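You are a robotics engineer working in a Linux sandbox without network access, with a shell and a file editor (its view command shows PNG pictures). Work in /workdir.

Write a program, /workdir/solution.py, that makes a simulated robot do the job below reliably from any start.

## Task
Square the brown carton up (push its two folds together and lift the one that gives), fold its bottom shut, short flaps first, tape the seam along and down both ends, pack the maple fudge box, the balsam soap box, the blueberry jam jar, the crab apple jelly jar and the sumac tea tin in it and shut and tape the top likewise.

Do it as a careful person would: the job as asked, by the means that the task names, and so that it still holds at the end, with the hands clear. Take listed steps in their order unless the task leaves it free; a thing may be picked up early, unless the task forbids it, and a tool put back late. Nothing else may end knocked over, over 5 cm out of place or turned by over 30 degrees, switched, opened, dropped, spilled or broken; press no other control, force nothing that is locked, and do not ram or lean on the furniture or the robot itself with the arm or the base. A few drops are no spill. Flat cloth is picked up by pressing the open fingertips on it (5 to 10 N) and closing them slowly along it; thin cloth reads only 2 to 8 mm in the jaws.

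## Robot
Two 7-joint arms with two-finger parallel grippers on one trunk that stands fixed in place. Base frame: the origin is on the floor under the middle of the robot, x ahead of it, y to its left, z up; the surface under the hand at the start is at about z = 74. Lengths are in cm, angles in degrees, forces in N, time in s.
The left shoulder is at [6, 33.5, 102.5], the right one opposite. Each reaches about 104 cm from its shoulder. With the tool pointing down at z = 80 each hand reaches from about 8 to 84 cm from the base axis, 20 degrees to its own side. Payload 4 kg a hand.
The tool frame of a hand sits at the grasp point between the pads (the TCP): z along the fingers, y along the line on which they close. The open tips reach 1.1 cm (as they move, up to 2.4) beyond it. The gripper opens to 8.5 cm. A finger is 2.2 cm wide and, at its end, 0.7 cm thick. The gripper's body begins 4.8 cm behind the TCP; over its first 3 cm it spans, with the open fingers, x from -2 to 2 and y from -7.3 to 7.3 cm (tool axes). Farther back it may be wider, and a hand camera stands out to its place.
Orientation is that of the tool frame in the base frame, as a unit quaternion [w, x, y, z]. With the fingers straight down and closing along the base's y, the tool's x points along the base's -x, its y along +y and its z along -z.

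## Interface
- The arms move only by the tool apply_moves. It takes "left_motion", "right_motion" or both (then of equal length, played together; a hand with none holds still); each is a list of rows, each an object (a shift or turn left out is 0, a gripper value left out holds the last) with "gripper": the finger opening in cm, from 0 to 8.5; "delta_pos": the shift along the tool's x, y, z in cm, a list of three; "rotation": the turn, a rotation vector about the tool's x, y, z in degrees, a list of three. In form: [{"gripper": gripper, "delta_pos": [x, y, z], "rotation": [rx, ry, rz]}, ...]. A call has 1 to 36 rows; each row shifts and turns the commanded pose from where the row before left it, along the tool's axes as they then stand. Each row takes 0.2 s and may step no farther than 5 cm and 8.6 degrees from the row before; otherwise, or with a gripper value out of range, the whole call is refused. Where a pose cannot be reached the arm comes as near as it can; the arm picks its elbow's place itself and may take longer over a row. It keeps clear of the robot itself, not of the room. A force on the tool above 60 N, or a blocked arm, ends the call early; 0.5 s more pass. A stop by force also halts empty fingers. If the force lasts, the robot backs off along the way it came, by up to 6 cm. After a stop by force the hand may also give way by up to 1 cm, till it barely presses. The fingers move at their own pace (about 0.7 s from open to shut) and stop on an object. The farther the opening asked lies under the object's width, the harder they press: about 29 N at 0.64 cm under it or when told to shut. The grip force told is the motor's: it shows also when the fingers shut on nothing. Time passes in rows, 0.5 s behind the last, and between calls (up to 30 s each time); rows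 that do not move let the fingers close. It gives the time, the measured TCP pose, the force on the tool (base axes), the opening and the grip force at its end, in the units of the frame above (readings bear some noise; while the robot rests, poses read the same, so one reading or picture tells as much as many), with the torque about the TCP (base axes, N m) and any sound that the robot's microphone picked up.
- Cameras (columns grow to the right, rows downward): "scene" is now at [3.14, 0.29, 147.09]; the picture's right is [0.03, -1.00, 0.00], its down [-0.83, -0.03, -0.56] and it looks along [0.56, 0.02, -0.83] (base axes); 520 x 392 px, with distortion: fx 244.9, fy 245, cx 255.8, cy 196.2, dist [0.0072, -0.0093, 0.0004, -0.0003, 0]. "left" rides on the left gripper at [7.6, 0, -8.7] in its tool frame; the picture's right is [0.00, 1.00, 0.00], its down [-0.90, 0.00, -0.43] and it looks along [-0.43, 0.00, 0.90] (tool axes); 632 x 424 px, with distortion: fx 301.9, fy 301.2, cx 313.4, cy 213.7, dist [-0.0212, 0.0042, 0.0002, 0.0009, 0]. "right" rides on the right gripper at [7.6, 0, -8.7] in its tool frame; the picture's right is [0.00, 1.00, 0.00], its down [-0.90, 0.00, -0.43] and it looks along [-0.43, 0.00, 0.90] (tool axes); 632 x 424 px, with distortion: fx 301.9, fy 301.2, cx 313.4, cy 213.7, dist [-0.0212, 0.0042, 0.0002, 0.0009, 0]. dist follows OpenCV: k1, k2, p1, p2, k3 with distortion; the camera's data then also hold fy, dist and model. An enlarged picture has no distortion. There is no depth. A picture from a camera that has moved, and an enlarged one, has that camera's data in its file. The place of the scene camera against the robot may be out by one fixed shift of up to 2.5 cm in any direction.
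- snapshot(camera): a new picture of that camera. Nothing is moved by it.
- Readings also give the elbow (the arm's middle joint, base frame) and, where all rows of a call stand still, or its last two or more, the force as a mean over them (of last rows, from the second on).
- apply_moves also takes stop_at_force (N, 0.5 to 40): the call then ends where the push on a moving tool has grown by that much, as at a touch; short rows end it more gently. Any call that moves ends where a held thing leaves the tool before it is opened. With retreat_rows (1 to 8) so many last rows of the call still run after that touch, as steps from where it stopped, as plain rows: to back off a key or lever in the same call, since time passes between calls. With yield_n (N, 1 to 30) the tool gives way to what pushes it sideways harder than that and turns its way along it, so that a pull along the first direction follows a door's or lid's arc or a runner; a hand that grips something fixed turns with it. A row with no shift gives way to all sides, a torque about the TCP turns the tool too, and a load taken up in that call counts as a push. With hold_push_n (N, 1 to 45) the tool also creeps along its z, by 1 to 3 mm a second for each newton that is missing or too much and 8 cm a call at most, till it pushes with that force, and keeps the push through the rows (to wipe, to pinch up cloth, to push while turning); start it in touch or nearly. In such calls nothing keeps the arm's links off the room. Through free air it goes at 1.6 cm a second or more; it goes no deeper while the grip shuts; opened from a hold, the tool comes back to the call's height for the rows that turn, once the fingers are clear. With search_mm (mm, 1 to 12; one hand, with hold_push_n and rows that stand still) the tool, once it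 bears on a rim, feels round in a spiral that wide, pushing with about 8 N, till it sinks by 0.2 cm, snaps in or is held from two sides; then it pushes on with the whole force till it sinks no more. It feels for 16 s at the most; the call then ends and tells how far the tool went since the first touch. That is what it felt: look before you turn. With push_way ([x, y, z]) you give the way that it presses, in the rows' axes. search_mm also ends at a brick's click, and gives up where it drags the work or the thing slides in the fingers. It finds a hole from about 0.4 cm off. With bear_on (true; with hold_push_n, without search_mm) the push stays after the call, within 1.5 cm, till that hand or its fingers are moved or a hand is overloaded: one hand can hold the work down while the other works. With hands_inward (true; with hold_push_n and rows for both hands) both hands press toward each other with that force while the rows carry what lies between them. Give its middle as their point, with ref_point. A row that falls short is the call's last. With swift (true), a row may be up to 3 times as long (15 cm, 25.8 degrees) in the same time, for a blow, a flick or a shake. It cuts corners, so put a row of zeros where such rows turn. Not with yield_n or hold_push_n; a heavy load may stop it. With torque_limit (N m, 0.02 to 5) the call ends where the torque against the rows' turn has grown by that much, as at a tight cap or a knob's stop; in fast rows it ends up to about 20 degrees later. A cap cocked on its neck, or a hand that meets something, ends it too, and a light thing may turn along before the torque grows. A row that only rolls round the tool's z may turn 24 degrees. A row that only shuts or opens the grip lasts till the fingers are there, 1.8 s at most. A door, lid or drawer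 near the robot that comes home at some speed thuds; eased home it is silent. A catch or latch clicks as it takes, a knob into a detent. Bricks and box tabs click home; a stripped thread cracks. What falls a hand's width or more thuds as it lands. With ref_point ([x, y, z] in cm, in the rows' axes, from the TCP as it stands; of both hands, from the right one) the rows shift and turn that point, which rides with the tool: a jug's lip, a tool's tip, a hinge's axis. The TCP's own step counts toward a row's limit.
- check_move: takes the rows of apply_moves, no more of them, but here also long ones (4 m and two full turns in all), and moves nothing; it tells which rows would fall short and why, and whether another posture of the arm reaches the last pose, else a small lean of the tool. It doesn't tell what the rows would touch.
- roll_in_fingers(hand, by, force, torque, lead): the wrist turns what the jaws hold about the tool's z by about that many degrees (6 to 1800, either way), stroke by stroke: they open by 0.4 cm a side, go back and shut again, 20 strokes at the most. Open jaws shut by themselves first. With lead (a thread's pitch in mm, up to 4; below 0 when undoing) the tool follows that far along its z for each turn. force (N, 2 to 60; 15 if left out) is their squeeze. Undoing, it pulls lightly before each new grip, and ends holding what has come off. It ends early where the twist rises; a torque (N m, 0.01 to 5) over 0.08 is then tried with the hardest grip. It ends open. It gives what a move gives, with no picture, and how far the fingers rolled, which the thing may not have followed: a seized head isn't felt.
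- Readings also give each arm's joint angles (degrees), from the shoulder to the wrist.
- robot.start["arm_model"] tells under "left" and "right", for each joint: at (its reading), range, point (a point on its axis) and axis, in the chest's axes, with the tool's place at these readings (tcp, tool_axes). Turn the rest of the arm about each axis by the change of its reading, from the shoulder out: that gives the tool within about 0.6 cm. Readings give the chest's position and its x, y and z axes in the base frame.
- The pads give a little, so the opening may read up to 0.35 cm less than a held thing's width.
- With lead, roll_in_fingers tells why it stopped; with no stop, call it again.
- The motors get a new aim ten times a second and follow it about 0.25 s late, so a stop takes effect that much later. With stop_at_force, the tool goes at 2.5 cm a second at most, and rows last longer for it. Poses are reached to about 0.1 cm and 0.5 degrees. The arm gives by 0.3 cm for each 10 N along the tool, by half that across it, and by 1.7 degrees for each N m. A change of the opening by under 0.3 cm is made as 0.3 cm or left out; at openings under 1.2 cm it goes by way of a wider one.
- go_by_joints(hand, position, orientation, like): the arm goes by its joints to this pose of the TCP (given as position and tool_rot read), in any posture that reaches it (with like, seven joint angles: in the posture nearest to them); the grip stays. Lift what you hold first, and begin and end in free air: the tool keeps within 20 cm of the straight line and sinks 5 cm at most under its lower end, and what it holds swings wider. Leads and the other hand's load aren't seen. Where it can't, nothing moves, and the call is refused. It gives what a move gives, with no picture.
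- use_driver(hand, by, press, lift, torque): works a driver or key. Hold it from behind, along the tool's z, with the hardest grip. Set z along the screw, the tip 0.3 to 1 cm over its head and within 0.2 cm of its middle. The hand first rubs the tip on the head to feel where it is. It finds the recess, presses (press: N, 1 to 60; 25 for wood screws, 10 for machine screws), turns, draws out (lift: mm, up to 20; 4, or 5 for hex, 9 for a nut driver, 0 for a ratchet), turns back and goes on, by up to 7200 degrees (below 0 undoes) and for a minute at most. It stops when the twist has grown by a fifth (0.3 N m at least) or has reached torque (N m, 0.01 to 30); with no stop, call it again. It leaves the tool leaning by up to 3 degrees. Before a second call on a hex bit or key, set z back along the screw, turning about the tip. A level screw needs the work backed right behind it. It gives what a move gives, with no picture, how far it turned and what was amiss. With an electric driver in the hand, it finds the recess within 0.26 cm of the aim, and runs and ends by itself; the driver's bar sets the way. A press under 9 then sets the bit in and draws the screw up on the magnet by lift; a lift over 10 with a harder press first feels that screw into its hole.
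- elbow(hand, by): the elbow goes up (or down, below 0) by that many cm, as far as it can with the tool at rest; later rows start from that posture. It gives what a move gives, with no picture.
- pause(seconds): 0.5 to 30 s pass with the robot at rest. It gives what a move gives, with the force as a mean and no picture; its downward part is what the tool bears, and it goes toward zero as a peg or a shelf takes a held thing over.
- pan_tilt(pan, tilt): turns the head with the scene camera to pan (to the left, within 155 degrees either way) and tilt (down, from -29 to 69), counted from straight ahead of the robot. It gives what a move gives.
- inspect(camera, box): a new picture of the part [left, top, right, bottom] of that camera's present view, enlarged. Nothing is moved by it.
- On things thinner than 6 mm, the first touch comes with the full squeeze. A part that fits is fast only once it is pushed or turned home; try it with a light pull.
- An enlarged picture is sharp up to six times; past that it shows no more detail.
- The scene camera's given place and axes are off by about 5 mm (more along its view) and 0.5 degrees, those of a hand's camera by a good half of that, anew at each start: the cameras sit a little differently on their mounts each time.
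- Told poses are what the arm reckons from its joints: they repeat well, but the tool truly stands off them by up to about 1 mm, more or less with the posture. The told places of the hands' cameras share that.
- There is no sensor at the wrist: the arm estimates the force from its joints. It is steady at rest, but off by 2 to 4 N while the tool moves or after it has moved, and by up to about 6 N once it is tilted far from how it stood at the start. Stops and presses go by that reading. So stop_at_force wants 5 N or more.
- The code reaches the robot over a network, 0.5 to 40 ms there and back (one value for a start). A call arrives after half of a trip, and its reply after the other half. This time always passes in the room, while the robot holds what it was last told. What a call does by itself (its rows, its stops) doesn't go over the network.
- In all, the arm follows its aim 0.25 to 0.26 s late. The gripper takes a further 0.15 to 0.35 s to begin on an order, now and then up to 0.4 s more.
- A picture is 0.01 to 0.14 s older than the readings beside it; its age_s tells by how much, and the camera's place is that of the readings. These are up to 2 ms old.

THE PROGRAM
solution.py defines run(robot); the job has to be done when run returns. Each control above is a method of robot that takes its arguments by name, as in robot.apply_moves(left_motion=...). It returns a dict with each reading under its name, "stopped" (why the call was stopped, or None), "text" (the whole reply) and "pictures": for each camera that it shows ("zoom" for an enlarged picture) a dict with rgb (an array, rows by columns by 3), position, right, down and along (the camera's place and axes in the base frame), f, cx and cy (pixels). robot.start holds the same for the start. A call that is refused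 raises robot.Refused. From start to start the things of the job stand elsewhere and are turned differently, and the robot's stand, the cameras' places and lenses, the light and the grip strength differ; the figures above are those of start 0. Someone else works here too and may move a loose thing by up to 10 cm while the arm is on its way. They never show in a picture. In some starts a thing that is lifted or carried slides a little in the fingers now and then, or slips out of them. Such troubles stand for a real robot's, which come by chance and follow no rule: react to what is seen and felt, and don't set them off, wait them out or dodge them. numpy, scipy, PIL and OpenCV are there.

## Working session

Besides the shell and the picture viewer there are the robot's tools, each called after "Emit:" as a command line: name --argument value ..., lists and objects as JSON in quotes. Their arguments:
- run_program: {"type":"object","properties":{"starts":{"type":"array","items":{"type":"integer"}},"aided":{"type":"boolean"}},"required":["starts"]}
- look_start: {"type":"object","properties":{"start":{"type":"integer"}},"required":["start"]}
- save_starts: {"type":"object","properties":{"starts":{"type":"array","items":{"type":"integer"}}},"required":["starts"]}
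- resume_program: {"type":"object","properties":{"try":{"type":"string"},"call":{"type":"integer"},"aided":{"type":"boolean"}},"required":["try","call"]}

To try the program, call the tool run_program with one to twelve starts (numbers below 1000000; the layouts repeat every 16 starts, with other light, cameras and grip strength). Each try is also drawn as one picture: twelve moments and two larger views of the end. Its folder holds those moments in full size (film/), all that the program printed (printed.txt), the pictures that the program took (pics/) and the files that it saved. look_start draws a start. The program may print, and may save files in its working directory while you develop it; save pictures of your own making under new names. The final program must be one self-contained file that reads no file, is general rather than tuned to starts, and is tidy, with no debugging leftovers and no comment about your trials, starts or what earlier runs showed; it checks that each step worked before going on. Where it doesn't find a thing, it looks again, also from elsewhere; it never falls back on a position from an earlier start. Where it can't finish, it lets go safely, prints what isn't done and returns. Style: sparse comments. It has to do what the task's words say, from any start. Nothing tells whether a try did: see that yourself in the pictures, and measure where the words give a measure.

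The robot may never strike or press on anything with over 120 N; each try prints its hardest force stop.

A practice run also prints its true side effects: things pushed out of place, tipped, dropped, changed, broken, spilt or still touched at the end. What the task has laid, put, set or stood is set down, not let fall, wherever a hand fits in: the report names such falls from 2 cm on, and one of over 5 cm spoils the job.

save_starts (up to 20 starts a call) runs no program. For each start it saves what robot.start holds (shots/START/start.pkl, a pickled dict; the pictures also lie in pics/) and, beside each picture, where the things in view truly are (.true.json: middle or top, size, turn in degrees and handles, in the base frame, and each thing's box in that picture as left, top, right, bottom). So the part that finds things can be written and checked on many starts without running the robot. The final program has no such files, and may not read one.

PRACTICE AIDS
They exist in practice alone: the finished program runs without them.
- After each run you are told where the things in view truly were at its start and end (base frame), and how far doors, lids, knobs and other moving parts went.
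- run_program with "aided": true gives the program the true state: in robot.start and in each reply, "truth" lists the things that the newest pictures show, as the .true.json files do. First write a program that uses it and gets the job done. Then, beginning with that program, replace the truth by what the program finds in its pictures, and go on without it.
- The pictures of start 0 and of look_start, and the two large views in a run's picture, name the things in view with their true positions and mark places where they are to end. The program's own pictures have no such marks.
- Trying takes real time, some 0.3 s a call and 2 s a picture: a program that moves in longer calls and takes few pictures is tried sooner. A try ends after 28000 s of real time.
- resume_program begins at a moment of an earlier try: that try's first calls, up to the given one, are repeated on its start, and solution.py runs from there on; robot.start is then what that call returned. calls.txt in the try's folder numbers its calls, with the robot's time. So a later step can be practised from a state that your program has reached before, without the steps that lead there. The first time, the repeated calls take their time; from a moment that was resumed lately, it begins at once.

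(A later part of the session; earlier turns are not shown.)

```bash
cd /workdir && sed -n 1,430p src/d_job.py
```

```text
def flap_axes(out, angle):
    """Along a flap of the wall that faces out, and its outer normal, when folded in by the angle."""
    return UP * cosd(angle) - out * sind(angle), out * cosd(angle) + UP * sind(angle)


class Body(namedtuple('Body', 'half depth below above rise upright')):
    """The carton between the hands: half its width and depth, its reach below and above the middle of its walls,
    the hands' height over that middle, and the roll at which it stands upright."""

    def corners(self, roll):
        return A([[s, 0, z] for s in (-self.depth, self.depth) for z in (-self.below, self.above)]) @ rot(Y, roll).T


class Job:
    def __init__(self, robot):
        self.hands = Hands(robot)
        self.eyes = Eyes(robot, self.hands)
        self.packed = {}
        self.gun_back = None

    def expect(self, holds, trouble, kind=Trouble):
        if not holds:
            raise kind(trouble)

    def retry(self, step):
        for _ in range(4):
            try:
                return step()
            except Miss as miss:
                print('Once more: %s.' % miss)
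                self.hands.back_off(*HANDS)
        return step()

    def expect_still(self, found, spot):
        self.expect(not found or found.near(spot, 2.2, 6), 'the carton has moved', Miss)

    def block(self, spot, half_s, half_l, top):
        self.hands.blocks['carton'] = at_height(spot.c, TABLE), rot(UP, spot.yaw), A([half_s, half_l, top - TABLE])

    def best(self, options):
        """Of options that map hands to paths, the one that the arms follow with the least strain."""
        costs = [sum(self.hands.cost(h, option[h]) for h in HANDS if h in option) + option.get('cost', 0)
                 for option in options]
        self.expect(np.isfinite(min(costs, default=np.inf)), 'the work is out of reach')
        return options[int(np.argmin(costs))]

    # The table

    def find_leaflet(self):
        self.leaflet = self.eyes.leaflet()
        if self.leaflet:
            axes = rot(UP, self.leaflet.yaw) @ rot(Y, 36)
            self.hands.blocks['leaflet'] = self.leaflet.at(-0.7) + axes[:, 2] * 16.4, axes, A([0.5, 21, 16.4])

    def find_goods(self):
        self.hands.park('left')
        self.goods = self.eyes.goods(self.goods)

    def find_carton(self):
        eyes, top = self.eyes, self.box.c[2] + FLAP
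        self.box = eyes.seek(lambda: eyes.sure(eyes.carton(self.box, HALF_LONG, HALF_WIDE, top), 0.42), 'the carton')
        self.block(self.box, HALF_LONG, HALF_WIDE, top)
        return self.box

    def survey(self):
        eyes = self.eyes
        self.hands.park(*HANDS)
        eyes.face(-5)
        self.find_leaflet()
        self.flat = eyes.seek(eyes.measure_cameras, 'the flat carton')
        self.block(self.flat, TALL / 2 + FLAP, (LONG + WIDE) / 2, TABLE + 1.3)
        self.find_leaflet()
        self.gun = eyes.seek(eyes.gun_from_above, 'the tape gun')
        self.goods = eyes.goods(GOODS)
        self.borders = eyes.borders([self.flat, *self.goods.values()])
        self.edge = self.borders[0].at(l=-12)[0]
        # The tape gun's whole way is in reach only along this line of places.
        nearest = np.clip(self.edge + 15.5, 40, 51)
        for x in np.linspace(max(47, nearest), nearest, 15):
            self.work = Spot([x, -10 + 0.95 * (49 - x), TABLE], 19.5 + 1.5 * (49 - x))
            if self.behind(Spot(at_height(self.work.c, ON_BOTTOM), self.work.yaw), np.clip(2 * (47 - x), 0, 10)) > 2:
                break

    def shift_needed(self):
        """How far the flat carton has to go to the left for the right hand to fit in beside the tape gun."""
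        corners = np.vstack([prism(circle(5.35, GUN_HUB), 0, 0), prism(oblong(6.4, 1.1), 0, 0), [GUN_ROLLER]])
        s, l, _ = self.flat.local(self.gun.c + corners @ rot(UP, self.gun.yaw).T).T
        return max(l[np.abs(s) < 7.5] + 26.5, default=0)

    def tube_spot(self):
        """Where the squared tube will lie: it is drawn into easy reach while it opens."""
        p = self.flat.at(l=8.5 - np.clip(self.flat.at(l=8.5)[1] + 20, 0, 15))
        p[0] = np.clip(p[0], 42, max(48, self.edge + 16))
        tube = Spot(p, self.flat.yaw - np.clip(self.flat.yaw, -14, 14))
        room = self.hands.from_blocks(A([tube.at(TALL / 2 + FLAP, l) for l in (-13, 13)]), 'leaflet').min()
        return Spot(tube.at(-np.clip(2.5 - room, 0, 6)), tube.yaw)

    def room_left(self, p):
        """How far points lie from all that the carton and the low fingers will sweep."""
        tube, work, ahead = self.tube_spot(), self.work, Spot(self.work.c, 0)
        flat = Spot(self.flat.at(l=max(0, self.shift_needed())), self.flat.yaw)
        gaps = [outside(p, Spot(flat.at(l=22), flat.yaw), 6.5, 3.5),
                norm((p - tube.at(-12, 13))[..., :2]) - 9, norm((p - work.c)[..., :2]) - 17,
                outside(p, ahead, 18, HALF_LONG + 1.5), outside(p, Spot(ahead.at(2.5, 19.5), 0), 3, 4.5),
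                outside(p, work, HALF_LONG, HALF_WIDE) - 7]
        gaps += [outside(p, tube.toward(end, t), 15, HALF_LONG + 1.5)
                 for end in (ahead, Spot(flat.at(l=7), flat.yaw)) for t in np.linspace(0, 1, 5)]
        return np.min(gaps, axis=0)

    def in_the_way(self, name):
        length, width, _ = GOODS[name]
        spot = self.goods[name]
        rim = [spot.at(s * length / 2, l * width / 2) for s in (-1, 1) for l in (-1, 1)]
        return self.room_left(A(rim)).min() if length > width else self.room_left(spot.c) - width / 2

    def free_places(self, name):
        """Where a good can stand out of the way, the nearest places first."""
        length = GOODS[name][0]
        p = A([[x, y, TABLE] for x in np.arange(self.edge + 7, 72) for y in range(-5, 50)])
        gaps = [self.room_left(p) - 1.5 - 0.6 * length, outside(p, self.flat, 13.5, 20.5) - 2 - 0.6 * length,
                19 - np.abs(norm(p[:, :2] - [6, 33.5]) - 46)]
        gaps += [side.local(p)[:, 0] - 2.5 - 0.6 * length for side in self.borders]
        gaps += [from_good(p, other, spot) - 4.5 - length / 2 for other, spot in self.goods.items() if other != name]
        if self.leaflet:
            gaps.append(outside(p, Spot(self.leaflet.at(10), self.leaflet.yaw), 10, 21) - 9)
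        room = np.min(gaps, axis=0)
        self.expect(room.max() > -1.5, 'no free place for the ' + name)
        order = np.argsort(norm(p - self.goods[name].c) + 30 * np.maximum(0, 0.5 - room))
        return p[order][room[order] > min(room.max(), 0) - 1]

    def make_room(self):
        for _ in range(10):
            name = min(self.goods, key=self.in_the_way)
            if self.in_the_way(name) < 0:
                self.set_aside(name)
                continue
            self.find_goods()
            if min(map(self.in_the_way, self.goods)) > -0.7:
                return
        raise Trouble('the goods stay in the way')

    # The goods

    def grasp_height(self, name):
        return 3.4 if GOODS[name][2] > 5 else 2.65

    def crowding(self, name, pose):
        """A cost for want of room round the open hand."""
        (p, R), half = pose, GOODS[name][1] / 2
        fingers = [[x, side * (half + y), z, 0] for side in (-1, 1)
                   for x, y, z in ((-1.1, 2, 1.5), (1.1, 2, 1.5), (-1.9, 4, -2.2), (1.9, 4, -2.2))]
        balls = np.vstack([fingers, HAND_BALLS[5:]])
        low = p + balls[:, :3] @ R.T
        room = [(np.maximum(from_good(low, other, spot), low[:, 2] - TABLE - GOODS[other][2]) - balls[:, 3]).min()
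                for other, spot in self.goods.items() if other != name]
        balls = A([p + UP * h + HAND_BALLS[:, :3] @ R.T for h in (0, 8)])
        room.append((self.hands.from_blocks(balls) - HAND_BALLS[:, 3]).min())
        return 3 * max(0, 1.5 - min(room)) ** 2

    def grasps(self, name, lean, onward):
        """Ways to look at a good from above, to take it and to carry it onward."""
        spot = self.goods[name]
        poses = [(at_height(spot.c, TABLE + self.grasp_height(name)), leaning(frame(spot.yaw + turn)[0], lean))
                 for turn in range(0, 360, 180 if 'box' in name else 30)]
        for pose in sorted(poses, key=lambda pose: self.crowding(name, pose) + 0.1 * pose[1][0, 0])[:6]:
            yield {'left': [shifted(pose, UP * 17), pose, shifted(pose, UP * 9)] + onward(pose),
                   'cost': self.crowding(name, pose)}

    def standing_up(self, name):
        """The same for a round good on its side: taken from its lid's end, it is turned up about the closing line."""
        spot, (_, width, height) = self.goods[name], GOODS[name]
        places = self.free_places(name)[::15][:15] + UP * (height / 2 + 0.9)

        def awkward(end):
            stretch = norm(end[0] - end[1][:, 2] * 31 - self.hands.arm['left'].point[1])
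            return self.crowding(name, end) + ((stretch - 52) / 15) ** 2 + norm(end[0] - spot.c) / 30

        for lean in (35, 22, 6):
            pose = spot.at(0.9, 0, width / 2 + 0.4), leaning(spot.s, lean)
            ends = [(p, leaning(frame(yaw)[0], max(lean - 90, -68))) for p in places for yaw in range(0, 360, 30)]
            for end in sorted(ends, key=awkward)[:10:2]:
                yield {'left': [(pose[0] + UP * 17, leaning(spot.s, 6)), pose, shifted(pose, UP * 9)] + self.down_to(end),
                       'cost': self.crowding(name, pose) + awkward(end) - lean / 20}

    def down_to(self, pose):
        return [shifted(pose, UP * height) for height in (9, 5.5, -0.4)]

    def pick(self, name, lean, onward):
        """Takes a good and gives its way onward, or None after a miss. One that has fallen over is stood up first."""
        hands, width = self.hands, GOODS[name][1]
        for _ in range(6):
            spot = self.goods[name]
            path = self.best(list(self.standing_up(name) if spot.lying else self.grasps(name, lean, onward)))['left']
            hands.travel('left', path, gap=8.5)
            found = self.eyes.good(name, self.goods)
            if not found:
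                break
            self.goods[name] = found
            if found.lying != spot.lying or not found.near(spot, 3, 15):
                continue
            pose = path[1][0] + found.c - spot.c, rot(UP, found.yaw - spot.yaw) @ path[1][1]
            hands.go(left=shifted(pose, UP * 8), grip={'left': width + 2})
            if hands.move(left=pose, step=1.5, stop_at_force=12):
                hands.grip(left=width - 0.5)
            if not hands.holds('left') or abs(hands.gap('left') - width) > 0.5:
                hands.grip(left=width + 2)
                hands.go(left=shifted(hands.aim['left'], UP * 10))
                break
            way = [shifted(pose, UP * 9)] + path[3:]
            if not spot.lying:
                return way
            if not self.put_down(name, way):
                break
        return None

    def place(self, name, over, down):
        """Carries a good over and feels its way down. What cannot be set down there goes back to where it stood."""
        hands, (_, width, height) = self.hands, GOODS[name]
        start, there = hands.aim['left'], False
        if hands.move(left=over + down[:1], laden=True):
            # A good that has slid in the fingers touches down early.
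            there = hands.feel_down('left', down[1:]) < min(5.4, height - 0.2) and hands.holds('left')
            if there or not hands.holds('left'):
                hands.grip(left=width + 1)
            hands.move(left=[pose for pose in down[::-1] if pose[0][2] > hands.aim['left'][0][2] + 1] or down[0], step=2)
        if hands.holds('left'):
            level = max(hands.aim['left'][0][2] + 2, over[-1][0][2])
            hands.move(left=[(at_height(p, level), R) for p, R in (hands.aim['left'], start)], laden=True)
            hands.feel_down('left', [shifted(start, -UP * 0.4)])
            hands.grip(left=width + 1.5)
            hands.go(left=shifted(hands.aim['left'], UP * 10))
        return there

    def put_down(self, name, way):
        there = self.place(name, way[:2], way[2:])
        if there:
            self.hands.go(left=shifted(way[-1], UP * 11))
            self.goods[name] = Spot(at_height(way[-1][0], TABLE), self.goods[name].yaw)
        return there

    def set_aside(self, name):
        way = self.pick(name, 12, lambda pose: self.down_to((self.free_places(name)[0] + UP * self.grasp_height(name), pose[1])))
        if not (way and self.put_down(name, way)):
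            self.find_goods()

    def put_in(self, name, s, l, side, lean):
        """s and l are the place along and across the seam; the camera's side and the lean keep the hand inside."""
        box = self.find_carton()
        if not box.near(self.work, 3, 8):
            box = self.retry(lambda: self.take_by_flap(lambda box: []))
            self.let_flap_go()
            self.hands.park('right')
        inward = frame(box.yaw + side)[0]
        floor = TABLE + CARD + (0.4 if abs(s) > 3 else 0)
        end, rim = at_height(box.at(s, l), floor + self.grasp_height(name)), ON_BOTTOM + FLAP - floor
        down = [(end + inward * shy + UP * height, leaning(inward, lean * part)) for shy, height, part in (
            (2, rim + 4, 0.2), (1.5, rim - 3, 0.5), (0, 8, 1), (0, -0.4, 1))]

        def onward(pose):
            high = at_height(pose[0], down[0][0][2]) - X * max(0, pose[0][0] - 60) * 0.5
            return [(high, pose[1])] + down

        way = self.pick(name, lean, onward)
        if way:
            there = self.place(name, way[:2], down)
            if norm(self.hands.aim['left'][0] - down[0][0]) > 2:
                self.hands.travel('left', down[:1])
            self.hands.grip(left=8.5)
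            found = self.eyes.in_carton(name, box, self.packed)
            if found or there:
                self.packed[name] = found or Spot(end, box.yaw)
                del self.goods[name]
        self.hands.park('left')

    def pack(self):
        """The boxes go to the ends, where the short flaps dip in, and the tall things across the middle."""
        slots = ((-7.25, 0, 0, 12), (7.75, 0, 180, 12), (1.0, 0, 180, 12), (-1.0, -5.4, 90, 22), (-1.0, 5.4, -90, 22))
        for name, slot in zip(GOODS, slots):
            for _ in range(5):
                self.put_in(name, *slot)
                if name in self.packed:
                    break
                self.find_goods()
            self.expect(name in self.packed, 'the %s is not packed' % name)

    # Squaring the carton up

    def shift_flat(self, by):
        hands, flat = self.hands, self.flat
        down = touching(flat.at(z=1.1), UP, leaning(-flat.l, 10), 8.5)
        slid = shifted(down, flat.l * by - UP * 0.7)
        hands.travel('right', [shifted(down, UP * 12), down, slid], gap=8.5)
        hands.go(right=shifted(down, UP * 0.3), step=2)
        hands.bear('right', 10)
        hands.go(right=shifted(hands.aim['right'], flat.l * by), step=0.5, hold_push_n=10)
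        hands.lift_off('right', 4)
        hands.park('right')
        self.flat = self.eyes.seek(self.eyes.flat_from_above, 'the flat carton')

    def square(self):
        hands, gap = self.hands, 5.0

        def edge(p, out, lean):
            R = leaning(out, lean)
            return p - R[:, 2] * tip_reach(gap) + R[:, 0] * 1.1, R

        def fingers(angle, push, rise=0.0):
            """The fingertips' inner edges lie in the two folds, pushed together by a little more than fits."""
            flat, tube = self.flat, self.tube_spot()
            bottom = Spot(flat.at(l=8.5), flat.yaw).toward(tube, 1 - cosd(angle))
            lean = np.interp(angle, [50, 90], [9, 20])
            l = bottom.l
            left = bottom.at(0, 12 - push + np.interp(angle, [50, 90], [0, 0.4]), 0.42 + 2.2 * (sind(lean) - sind(9)))
            right = bottom.at(0, -12 - WIDE * cosd(angle) + push, 0.38 + WIDE * sind(angle) + rise)
            return {'left': edge(left, l, lean), 'right': edge(right, -l, np.interp(angle, [0, 60], [15, 20]))}

        def through(*stages):
            return {h: [stage[h] for stage in stages] for h in HANDS}

        def above(by):
            return {h: (p + (UP - X * np.clip(p[0] / 20 - 3, 0, 0.6) * (by > 5)) * by, R)
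                    for h, (p, R) in fingers(2, -1).items()}

        def come():
            found = self.eyes.seek(self.eyes.flat_from_above, 'the flat carton')
            if not found.near(self.flat, 1, 2):
                self.flat = found
                self.block(self.flat, TALL / 2 + FLAP, (LONG + WIDE) / 2, TABLE + 1.3)
                self.make_room()
            if self.shift_needed() > 0.5:
                self.shift_flat(self.shift_needed())
            plan = through(above(17), above(0), fingers(45, 0), fingers(90, 0))
            for hand in HANDS:
                hands.travel(hand, plan[hand], gap=8.5)
            found = self.eyes.flat(self.flat)
            self.expect(found and found.near(self.flat, 1.5, 4), 'the carton has moved', Miss)
            self.flat = found
            hands.go(**above(2.5), grip={h: gap for h in HANDS})
            self.expect(hands.move(**above(0), step=0.8, stop_at_force=10), 'a hand came down on the carton', Miss)
            self.expect_still(self.eyes.flat_from_above(), self.flat)

        self.retry(come)
        free = {h: hands.force(h) for h in HANDS}

        def pushing():
            return sum(SIDE[h] * (hands.force(h) - free[h]) @ self.flat.l for h in HANDS) / 2

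        hands.go(**through(fingers(2, 0.3), fingers(2, 0.3, 1.5), fingers(2, 0.9, 1.5)), step=0.35)
        preload = [8, 15, 30, 60, 90], [0.9, 0.75, 0.4, 0.2, 0.15]
        hands.go(**through(*(fingers(a, np.interp(a, *preload)) for a in range(10, 36, 5))), step=0.7)
        self.expect(1 < pushing() < 17, 'the carton does not open')
        hands.go(**through(*(fingers(a, np.interp(a, *preload)) for a in range(40, 91, 5))), step=1.2)
        tube = self.tube_spot()
        self.tube = Spot(tube.at(z=HALF_WIDE), tube.yaw)

    def lock(self):
        """Folds the left short flap of the bottom in, which keeps the tube square, while the right hand holds it."""
        hands, tube = self.hands, self.tube
        top = tube.c[2] + HALF_WIDE
        self.block(tube, TALL / 2 + FLAP, HALF_LONG, top)

        def on_top(l, side, height, gap):
            return touching(tube.at(0, l, HALF_WIDE + height), UP, leaning(side * tube.l, 20), gap)

        def press(hand, l, gap, newtons):
            hands.go(**{hand: [on_top(l, SIDE[hand], 2.5, gap), on_top(l, SIDE[hand], 0.3, gap)]}, step=2,
                     grip={hand: gap})
            height = hands.bear(hand, newtons) - on_top(l, SIDE[hand], 0, gap)[0][2]
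            self.expect(abs(height) < 1, 'the carton is not squared')

        hands.go(right=shifted(hands.aim['right'], -UP * 0.5), step=0.3)
        corner = hands.aim['right'][0][2]
        hands.move(right=hands.aim['right'], rest=5, hold_push_n=14, bear_on=True)
        hands.settle('right')
        self.expect(hands.pose('right')[0][2] > corner - 1.5, 'the carton slipped from the right hand')
        p, R = hands.aim['left']
        hands.go(left=[(p + tube.l * 2, R), (p + tube.l * 4 + UP * 19, R)], step=2.5)
        press('left', 10, 5, 10)
        p, R = hands.pose('right')
        hands.go(right=(p - R[:, 2] * 3, R), step=1)
        hands.settle('right')
        press('right', -1, 7, 17)
        hands.lift_off('left')
        hands.go(left=on_top(19, 1, 5, 5), grip={'left': 0})

        def finger(angle, heading):
            along = -tube.s * cosd(angle) - tube.l * sind(angle)
            n = tube.l * cosd(angle) - tube.s * sind(angle)
            w, pitch = np.interp(angle, [0, 120], heading), np.interp(angle, [0, 30, 90], [48, 45, 28])
            level = tube.s * sind(w) - tube.l * cosd(w)
            R = tool(level * cosd(pitch) - UP * sind(pitch), np.cross(level, UP))
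            return touching(tube.at(-4.7, LONG / 2, -3.6) + along * 6.3 + n * CARD, n, R, 0)

        options = []
        for heading, last, cost in (((25, 60), 125, 0), ((10, 45), 112, 0.5), ((0, 35), 105, 1)):
            fold = [finger(a, heading) for a in np.linspace(-12, last, 14)]
            near = shifted(fold[0], tube.l * 3 + UP * 4)
            options.append({'left': [shifted(near, tube.l * 2 + tube.s * 4 + UP * 13), near] + fold, 'cost': cost})
        path = self.best(options)['left']
        hands.travel('left', path)
        hands.go(left=path[1:], step=2, rest=3)
        hands.go(left=path[-2::-1], step=3)
        hands.lift_off('right', 4)

    # Turning the carton over between both hands

    def clamp(self, body, spot, roll, tilt, lift, apart):
        """Both hands on the walls that face left and right. They rock on their fingertips' edges as they tilt."""
        middle = at_height(spot.c, TABLE + lift - body.corners(roll)[:, 2].min())
        axes, poses = rot(UP, spot.yaw) @ rot(Y, roll), {}
        for hand in HANDS:
            n = Y * SIDE[hand]
            R = tool(-n * cosd(tilt) - UP * sind(tilt), n * sind(tilt) - UP * cosd(tilt))
            face = n * (body.half + apart) + UP * body.rise + np.sign(tilt) * 1.1 * (UP + R[:, 0])
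            poses[hand] = middle + axes @ (face - R[:, 2] * tip_reach(6)), axes @ R
        return poses

    def roll_plan(self, body, start, done, roll, yaw, end_yaw, cost):
        """Stages are the carton's spot and roll, the hands' tilt, the lift and the hands' distance from the walls."""
        def tilt(angle):
            return np.interp(abs(angle), [0, 60, 120, 180], [30, 0, 0, -30])

        middle, end = Spot([self.work.c[0], -11, TABLE], yaw), Spot(self.work.c, end_yaw)
        first, squeeze = 2 * tilt(done), -0.7
        stages = [(start, done, first, lift, apart) for lift, apart in ((10, 4), (0, 2.5), (0, squeeze))]
        stages += [(start.toward(middle, t), done, first * (1 - t / 2), 1.5, squeeze) for t in np.linspace(0, 1, 6)]
        stages += [(middle, a, tilt(a), 1.5, squeeze) for a in np.linspace(done, roll, abs(roll - done) // 10 + 1)[1:]]
        stages += [(middle.toward(end, t), roll, tilt(roll), 1.5, squeeze) for t in (0.33, 0.67, 1)]
```

```bash
cd /workdir && sed -n 430,841p src/d_job.py
```

```text
        stages += [(middle.toward(end, t), roll, tilt(roll), 1.5, squeeze) for t in (0.33, 0.67, 1)]
        stages += [(end, roll, tilt(roll), lift, apart) for lift, apart in ((-0.05, squeeze), (0, 2), (4, 6))]
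        poses = [self.clamp(body, *stage) for stage in stages]
        return {'stages': stages, 'cost': cost, **{h: [pose[h] for pose in poses] for h in HANDS}}

    def find_resting(self, body, spot, rolls):
        """The carton's spot and which of the rolls it rests at, or None."""
        found = []
        for roll in rolls:
            s, _, z = body.corners(roll).T
            outline = np.ptp(s) / 2, body.half, TABLE + np.ptp(z)
            prior = Spot(at_height(spot.at(s.mean()), TABLE - z.min()), spot.yaw)
            hull, score = self.eyes.carton(prior, *outline, lying=(roll - body.upright) % 180 != 0)
            found.append((score, roll, hull, Spot(hull.at(-s.mean()), hull.yaw), outline))
        score, roll, hull, spot, outline = max(found, key=lambda f: f[0])
        if score < 0.38:
            return None
        self.block(hull, *outline)
        return spot, roll

    def roll_over(self, body, spot, ends):
        """Where the carton slips out on the way, the hands take it again as it has come to rest."""
        hands, rolls = self.hands, [0]

        def attempt():
            nonlocal spot, rolls
            spot, done = self.eyes.seek(lambda: self.find_resting(body, spot, rolls), 'the carton')
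            if abs(done) == ends[0][0]:
                return
            plan = self.best([self.roll_plan(body, spot, done, *end) for end in ends if done * end[0] >= 0])

            def part(a, b):
                return {h: plan[h][a:b] for h in HANDS}

            for hand in HANDS:
                hands.travel(hand, plan[hand], gap=6)
            self.expect(hands.move(**part(1, 2), step=2.5, stop_at_force=14), 'a hand came down on the carton', Miss)
            found = self.find_resting(body, spot, [done])
            self.expect_still(found and found[0], spot)
            free = {h: hands.force(h) for h in HANDS}
            hands.go(**part(2, 3), step=0.6, rest=1)
            pressing = min(SIDE[h] * (hands.force(h) - free[h]) @ spot.l for h in HANDS)
            self.expect(pressing > 4, 'the hands missed the carton', Miss)
            whole = (hands.move(**part(3, -3), step=2, turn=5, laden=True)
                     and hands.move(**part(-3, -2), step=0.5, rest=1, laden=True))
            reached = -1 if whole else np.argmin([steps(hands.aim['left'], pose, 0.5, 2) for pose in plan['left']])
            spot, roll = plan['stages'][reached][:2]
            rolls = [rest for rest in range(-180, 181, 90) if abs(rest - roll) < 62]
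            for apart, lift, step in ((2.7, 0, 0.6), (4, 4, 3.5)):
                hands.go(**{h: shifted(hands.aim[h], spot.l * SIDE[h] * apart + UP * lift) for h in HANDS},
                         step=step, grip={h: 6 for h in HANDS})
            self.block(spot, 14, body.half, TABLE + np.ptp(body.corners(roll)[:, 2]))
            self.expect(whole, 'the carton slipped from the hands', Miss)

        self.retry(attempt)
        return spot

    def stand_up(self):
        body = Body(HALF_LONG, TALL / 2 + FLAP, HALF_WIDE, HALF_WIDE, 1.5, 90)
        spot = self.roll_over(body, self.tube, [(90, yaw, yaw, 0) for yaw in (0, -10)])
        self.box = Spot(at_height(spot.c, ON_FLAPS), spot.yaw + 90)

    def turn_over(self):
        body = Body(HALF_WIDE, HALF_LONG, TALL / 2 + FLAP + 0.1, TALL / 2 + CARD / 2, -2, 0)
        yaws = (self.work.yaw, 0), (self.work.yaw - 7, 0.5), (5, 2)
        spot = self.roll_over(body, self.box, [(roll, 5, *yaw) for roll in (180, -180) for yaw in yaws])
        self.box = Spot(at_height(spot.c, ON_BOTTOM), spot.yaw)
        self.hands.park(*HANDS)

    # Folding the flaps

    def take_by_flap(self, after):
        """The right hand pinches a long flap and draws the carton to its working place."""
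        hands, box = self.hands, self.find_carton()
        goal = Spot(at_height(self.work.c, box.c[2]), self.work.yaw)
        if box.near(goal, 1.2, 2.5):
            goal = box
        options = []
        for side in (1, -1):
            spots = [box.toward(goal, t) for t in np.linspace(0, 1, 9)]
            drag = [(spot.at(0, -8.67, 4.9), leaning(side * spot.s, 0)) for spot in spots]
            options.append({'right': [shifted(drag[0], UP * 7.5)] + drag + [shifted(drag[-1], UP * 7)] + after(goal)})
        path = self.best(options)['right']
        hands.travel('right', path, gap=6)
        self.expect(hands.move(right=path[1], step=1.5, stop_at_force=8), 'a hand came down on the flap', Miss)
        hands.grip(right=0)
        self.expect(0.15 < hands.gap('right') < 0.8, 'the right hand missed the flap', Miss)
        self.expect(hands.move(right=path[2:10], step=2, turn=5, laden=True), 'the flap slipped', Miss)
        self.box = goal
        self.expect(self.find_carton().near(goal, 1.5, 4), 'the carton has moved', Miss)
        return self.box

    def let_flap_go(self):
        self.hands.grip(right=2.5)
        self.hands.go(right=shifted(self.hands.aim['right'], UP * 7), step=2.5)

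    def shut(self):
        """Short flaps first. Ends with the left hand holding both long flaps down at the near end."""
        hands = self.hands

        def on_edge(box, angle, lift=0.0):
            """Pressing on the flap's edge folds it without pushing the light carton away."""
            along, n = flap_axes(-box.l, angle)
            R, reach = leaning(-box.l, 25), FLAP - np.interp(angle, [15, 45], [0.35, 0.1])
            if angle <= 55:
                return box.at(3, -8.67, lift) + along * reach - R[:, 2] * tip_reach(6), R
            return touching(box.at(3, -8.67, lift) + along * 6.8 + n * CARD / 2, n, R, 6)

        def right_flap(box):
            return [on_edge(box, 0, 2.5)] + [on_edge(box, a) for a in (0, 25, 50, 70, 90)]

        hands.park(*HANDS)
        box = self.retry(lambda: self.take_by_flap(right_flap))

        def short_flap(end):
            R, poses = leaning(-box.s, 10 + 10 * end), []
            for angle in np.linspace(-15, 135 if self.packed and end < 0 else 138, 11):
                along, n = flap_axes(end * box.s, angle)
                poses.append(touching(box.at(end * LONG / 2, 2.2, -0.4) + along * 6.8 + n * CARD, n, R, 0))
            high = box.c[2] + FLAP + 4
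            return [(at_height(poses[0][0], high), R)] + poses + [(at_height(poses[-1][0], high), R)]

        def on_tips(lift):
            return touching(box.at(0, 4.5, lift - 0.3), UP, leaning(box.l, 0), 8.5)

        def astride(angle, lift=0.0):
            along, n = flap_axes(box.l, angle)
            p = box.at(-8.5, 8.67 - 3.5, lift) + along * np.interp(angle, [30, 90], [6.8, 5.17]) + n * CARD / 2
            return touching(p, UP, leaning(-box.s, 30), 7)

        far, near = short_flap(1), short_flap(-1)
        passing = (box.at(0, 4.5, FLAP + 4), leaning(-box.s, 10))
        left_flap = [astride(-12, 4.5)] + [astride(a) for a in range(-12, 91, 6)]
        hands.travel('left', far + near + [on_tips(12), on_tips(0), on_tips(12)] + left_flap
                     + self.aside(box, astride(90)), gap=0)
        hands.go(left=far[1:-1], step=2, rest=2)
        hands.go(left=[far[-1], passing, near[0]])
        hands.go(left=near[1:-1], step=2, rest=2)
        hands.go(left=[near[-1], on_tips(12)])
        hands.go(left=on_tips(5), grip={'left': 8.5}, rest=3)
        hands.go(left=on_tips(0), step=1.2)

        self.let_flap_go()
        hands.go(right=on_edge(box, 0, 2.5), grip={'right': 6})
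        hands.go(right=[on_edge(box, a) for a in range(0, 51, 5)], step=0.7)
        hands.go(left=[on_tips(12), left_flap[0]], grip={'left': 7})
        hands.go(right=[on_edge(box, a) for a in range(60, 91, 10)], step=1)
        level = hands.bear('right', 18) - on_edge(box, 90)[0][2]
        self.expect(abs(level) < 0.8, 'the right long flap is not down')
        hands.go(left=left_flap[1:], step=1.2)
        level = hands.bear('left', 20) - astride(90)[0][2]
        self.expect(abs(level) < 0.8, 'the left long flap is not down')
        hands.lift_off('right')
        hands.go(right=shifted(hands.aim['right'], UP * 5 - box.l * 8))
        self.block(box, HALF_LONG, HALF_WIDE, box.c[2] + 0.3)

    def aside(self, box, pose):
        """From astride the seam to the left long flap, out of the tape gun's way."""
        press = touching(box.at(0, 6.8, CARD / 2), UP, leaning(box.l, 26), 5)
        return [shifted(pose, UP * 4), (pose[0] + UP * 5 + box.l * 9, between(pose, press, 0.5)[1]),
                shifted(press, UP * 4 + box.l * 3), shifted(press, UP * 0.4)]

    # Taping

    def gun_pose(self, origin, axes):
        return origin + axes @ GUN_GRASP, axes @ leaning(X, 0)

    def roller_at(self, p, n, way, pitch, cant=0):
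        """The roller touches p on a face with the normal n and rolls along way; pitch 0 is nose straight in."""
        axes = np.column_stack([-n, -way, np.cross(n, way)]) @ rot(X, cant) @ rot(UP, -pitch)
        return self.gun_pose(p + n * 1.2 - axes @ GUN_ROLLER, axes)

    def on_far(self, box, depth, below, pitch, cant):
        return self.roller_at(box.at(HALF_LONG - depth, 0, CARD / 2 - below), box.s, UP, pitch, cant)

    def behind(self, box, cant):
        """The room between the right wrist and the leaflet while the tape is set on the far wall."""
        p, R = self.on_far(box, -1.2, TAIL, -88, cant)
        return self.hands.from_blocks(p - R[:, 2] * 31, 'leaflet') - 5

    def cant(self, box):
        """Steering the roller a little lifts the wrist away from the leaflet."""
        return next((cant for cant in range(0, 12, 2) if self.behind(box, cant) > 1.5), 12)

    def raising(self, gun, turn, end):
        """The grip cannot bear the gun lying flat, so it is tipped up with its nose on the table."""
        ring = A([[cosd(a), sind(a), 0] for a in range(0, 360, 15)])
        hull = np.vstack([GUN_ROLLER + 1.2 * ring - 2.5 * UP, at_height(GUN_HUB, -2.5) + 5.35 * ring,
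                          [[5, -2.4, -2.8], [5, 3.2, -2.8], [21.5, -3.6, -2.8], [22.5, -2, -2.8]]])
        start, poses = gun.at(GUN_GRASP[0]), []
        for t in np.linspace(0, 1, 9):
            axes = rot(UP, gun.yaw + turn * t) @ rot([1, 0.5, 0], 62 * t)
            origin = start + (end - start) * t - axes @ GUN_GRASP
            poses.append(self.gun_pose(at_height(origin, TABLE - (hull @ axes.T)[:, 2].min()), axes))
        return poses

    def gun_ways(self, gun, box):
        """Ways to take the gun up to the far end of the seam, to lay the tape and to come back."""
        top = box.at(z=CARD / 2)
        far, near, s = top + box.s * HALF_LONG, top - box.s * HALF_LONG, box.s
        ready = self.on_far(box, -1.4, -2, -88, self.cant(box))
        seam = [self.on_far(box, 1, TAIL, -88, self.cant(box)), self.roller_at(far, UP, -s, -20),
                self.roller_at(near, UP, -s, -30), self.roller_at(near - s * 1.6 - UP * TAIL, -s, -UP, 12),
                self.roller_at(near - s * 4 + UP * 5, -s, -UP, 45)]
        for turn in (-30, -50, -70):
            for back in (0, 10):
                grasp = gun.at(GUN_GRASP[0])
                end = A([min(grasp[0], 48) - back * 0.5, np.clip(grasp[1], -60, -50), 0])
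                tip = self.raising(gun, turn - gun.yaw + 5, end)
                hang = shifted(tip[-1], UP * 5)
                beside = self.roller_at(top - box.l * 17 - s * 2 + UP * 2, UP, -s, 0)
                beside = beside[0], rot(UP, -25) @ beside[1]
                there = [hang, beside]
                yield {'right': [shifted(tip[0], UP * 20)] + tip + there + [ready] + seam + (tip + there)[::-1],
                       'tip': tip, 'there': there}

    def watch_gun(self):
        slip = self.eyes.gun_in_hand()
        if slip is not None:
            self.slip = slip - self.as_taken
        return slip is not None and np.all(np.abs(self.slip) < [3, 1, 3, 20])

    def carry_gun(self, poses, step=0.8, turn=4):
        """Moves the gun as if it sat in the fingers just as it was taken."""
        def made_up_for(pose):
            axes = pose[1] @ leaning(X, 0).T
            hub, axes = pose[0] + axes @ (GUN_HUB - GUN_GRASP), axes @ rot(Y, -self.slip[3])
            return self.gun_pose(hub - axes @ (GUN_HUB + self.slip[:3]), axes)

        if not self.hands.move(right=[made_up_for(pose) for pose in poses], step=step, turn=turn, laden=True):
            self.expect(self.hands.holds('right'), 'the tape gun slipped out', Miss)
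            raise Trouble('the tape gun is held up: %s' % (self.hands.now['stopped'] or 'out of reach'))

    def slide_gun_home(self):
        """A tape gun that has slipped out is slid back to its place, and turned only once it is clear of the carton."""
        hands, home = self.hands, self.gun_home

        def ways(gun):
            turn, middle = wrap(home.yaw - gun.yaw), A([8.5, 0, 0])
            for by in (turn, turn - 360 * np.sign(turn)):
                for side in (1, -1):
                    slide = []
                    for t in np.linspace(0, 1, 13):
                        axes = rot(UP, gun.yaw + by * max(0, 1.5 * t - 0.5))
                        p = gun.at(*middle) + (home.at(*middle) - gun.at(*middle)) * min(1, 1.5 * t)
                        slide.append((p + axes @ (GUN_GRASP - middle), axes @ leaning(side * X, 0)))
                    yield {'right': [shifted(slide[0], UP * 20)] + slide, 'cost': abs(by) / 90 - side}

        path = self.best(list(ways(self.gun)))['right']
        hands.travel('right', path, gap=6.5)
        gun = self.eyes.gun(self.gun) or self.gun
        path = min(ways(gun), key=lambda way: sum(steps(way['right'][k], path[k], 1, 5) for k in (0, 7)))['right']
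        hands.go(right=shifted(path[1], UP * 7))
        self.expect(hands.move(right=path[1], step=1.5, stop_at_force=12), 'a hand came down on the gun', Miss)
        hands.grip(right=0)
        self.expect(1.7 < hands.gap('right') < 2.6, 'the right hand missed the tape gun', Miss)
        self.expect(hands.move(right=path[2:], step=1.5, turn=6, laden=True), 'the tape gun does not slide', Miss)
        hands.grip(right=6.5)
        hands.go(right=shifted(path[-1], UP * 12))
        self.gun, self.gun_back = home, None

    def take_gun(self):
        hands, before = self.hands, self.gun
        hands.travel('right', self.best(list(self.gun_ways(before, self.box)))['right'], gap=6.5)
        self.gun = self.eyes.gun(before) or before
        self.expect(self.gun is not before and self.gun.near(before, 3, 10), 'the tape gun has moved', Miss)
        plan = min(self.gun_ways(self.gun, self.box),
                   key=lambda way: hands.arm['right'].follow(way['right'], hands.joints('right')[None])[0])
        hands.go(right=shifted(plan['tip'][0], UP * 7))
        self.expect(hands.move(right=plan['tip'][0], step=1.5, stop_at_force=12), 'a hand came down on the gun', Miss)
        hands.grip(right=0)
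        self.as_taken, self.slip = self.eyes.gun_in_hand(), np.zeros(4)
        taken = 1.7 < hands.gap('right') < 2.6 and self.as_taken is not None and norm(self.as_taken[:3]) < 1.2
        self.expect(taken, 'the right hand missed the tape gun', Miss)
        self.gun_home, self.gun_back = self.gun, plan['there'][:1] + plan['tip'][::-1]
        self.beside = plan['there'][1]
        self.carry_gun(plan['tip'][1:], 2, 8)
        self.carry_gun(plan['there'], 3, 8)

    def put_gun_back(self):
        self.watch_gun()
        self.carry_gun(self.gun_back[:1], 3, 8)
        self.watch_gun()
        self.carry_gun(self.gun_back[1:], 2, 8)
        self.gun, self.gun_back = self.gun_home, None

    def feel_wall(self, pose_at, twist):
        """Brings the roller to a wall until the gun twists that much; tells how far in from its expected place."""
        hands, across = self.hands, self.box.l
        free = hands.torque('right') @ across
        for depth in np.arange(-1.0, 1.9, 0.3):
            self.carry_gun([pose_at(depth)], 3)
            grown = (hands.torque('right') @ across - free) / twist
            if grown > 1:
                return depth - min(0.35 * (grown - 1), 0.3)
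        return 1.0

    def lay_tape(self, firmer):
        """Up the far wall, along the seam and down the near wall. True if the tape was heard to run all the way."""
        hands, box = self.hands, self.box
        s, top, cant = box.s, box.at(z=CARD / 2), self.cant(box)
        far, near = top + s * HALF_LONG, top - s * HALF_LONG

        def runs(poses, step):
            hands.heard = ''
            self.carry_gun(poses, step)
            return 'rip' in hands.heard

        def on_far(depth, below=TAIL):
            return self.on_far(box, depth, below, -88, cant)

        def on_top(along, pitch, depth=0.65):
            return self.roller_at(top + s * along - UP * (depth + firmer), UP, -s, pitch)

        def on_near(depth, below=1.5, pitch=12):
            return self.roller_at(near + s * depth - UP * below, -s, -UP, pitch)

        self.carry_gun([on_far(-1.4, -2)], 3, 8)
        self.watch_gun()
        self.carry_gun([on_far(-1.3)], 2)
        wall = self.feel_wall(on_far, -0.35)
        # The fingers give under the roller's push, so the push has to deepen on the way.
        deep = wall + firmer
        if not runs([on_far(deep + 1.1), on_far(deep + 1.35, TAIL - 1), self.on_far(box, deep + 2, 0, -84, 0)], 0.7):
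            self.carry_gun([on_far(-1.4, -2), self.beside], 3, 8)
            return False
        corner = far - s * (wall - 0.1)
        self.carry_gun([self.roller_at(corner - n * np.interp(a, [0, 90], [1.7, 0.65]), n, way, -84 + a * 0.7)
                        for a in range(15, 91, 15) for way, n in [flap_axes(s, a)]])
        self.watch_gun()
        along = runs([on_top(3, -20)], 0.8)
        if abs(box.local(hands.pose('left')[0])[1]) < 5.5:
            aside = self.aside(box, hands.pose('left'))
            hands.lift_off('left', 4)
            hands.go(left=aside[1:], grip={'left': 5})
            hands.bear('left', 22)
        self.watch_gun()
        end = -HALF_LONG - wall + 0.1
        along &= runs([on_top(-5, -22), on_top(end, -28), on_top(end - 1, -30, 0.5)], 0.8)
        self.carry_gun([on_near(-wall - 1.6, -0.6, 50), on_near(-wall - 1.6, -0.6)], 0.8, 6)
        self.watch_gun()
        self.carry_gun([on_near(-wall - 1.5)])
        deep = self.feel_wall(lambda depth: on_near(depth - wall), 0.22) - wall + firmer
        down = runs([on_near(deep + 0.4), on_near(deep + 0.75, TAIL)], 0.5)
        # Drawing the gun away parts the tape.
        self.carry_gun([on_near(deep - 1.5, TAIL, 20), on_near(deep - 2.5, 1, 35), on_near(deep - 3, -5, 45)], 1.5, 6)
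        self.carry_gun([self.beside], 3, 8)
        return along and down

    def tape(self):
        hands, heard, seen, passes = self.hands, False, False, 0
        for _ in range(7):
            try:
                if self.gun_back:
                    self.slide_gun_home()
                if not heard and passes < 3:
                    self.take_gun()
                    while not heard and passes < 3 and self.watch_gun():
                        heard = self.lay_tape(0.15 * passes)
                        passes += 1
                    self.put_gun_back()
            except Miss as miss:
                print('Once more: %s.' % miss)
            hands.grip(right=5)
            hands.back_off('right')
            if not self.gun_back and (heard or passes == 3):
                seen = self.eyes.taped(self.box)
                if seen or passes == 3:
                    break
                print('Once more: the tape does not show all the way.')
                heard = False
            self.gun = self.eyes.seek(self.eyes.gun_from_above, 'the tape gun')
        hands.lift_off('left', 4)
        hands.go(left=shifted(hands.aim['left'], self.box.l * 8 + UP * 4))
        hands.park('left')
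        self.expect(heard or seen, 'the tape does not take')
        self.expect(not self.gun_back, 'the tape gun is not put back')

    def let_go(self):
        """Puts the tape gun down if it is held, and takes the hands away."""
        hands = self.hands
        try:
            if self.gun_back and hands.holds('right'):
                hands.settle('right')
                hands.move(right=[shifted(hands.aim['right'], UP * 4)], step=1, laden=True)
                self.carry_gun([self.beside], 2)
                self.put_gun_back()
                hands.grip(right=5)
            hands.back_off(*HANDS)
        except (Trouble, hands.robot.Refused) as trouble:
            print('The hands stay where they are: %s.' % trouble)

    def steps(self):
        return [('finding the things', self.survey), ('making room', self.make_room),
                ('squaring the carton up', self.square), ('folding the first short flap', self.lock),
                ('standing the carton up', self.stand_up), ('shutting the bottom', self.shut),
                ('taping the bottom', self.tape), ('turning the carton over', self.turn_over),
                ('packing', self.pack), ('shutting the top', self.shut), ('taping the top', self.tape)]


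def run(robot):
    job = Job(robot)
    steps = job.steps()
    for i, (name, step) in enumerate(steps):
        try:
            step()
        except (Trouble, robot.Refused) as trouble:
            print('Stopped while %s: %s.' % (name, trouble))
            print('Not done: %s.' % ', '.join(name for name, _ in steps[i:]))
            job.let_go()
            return
    print('The carton is packed and taped.')
```

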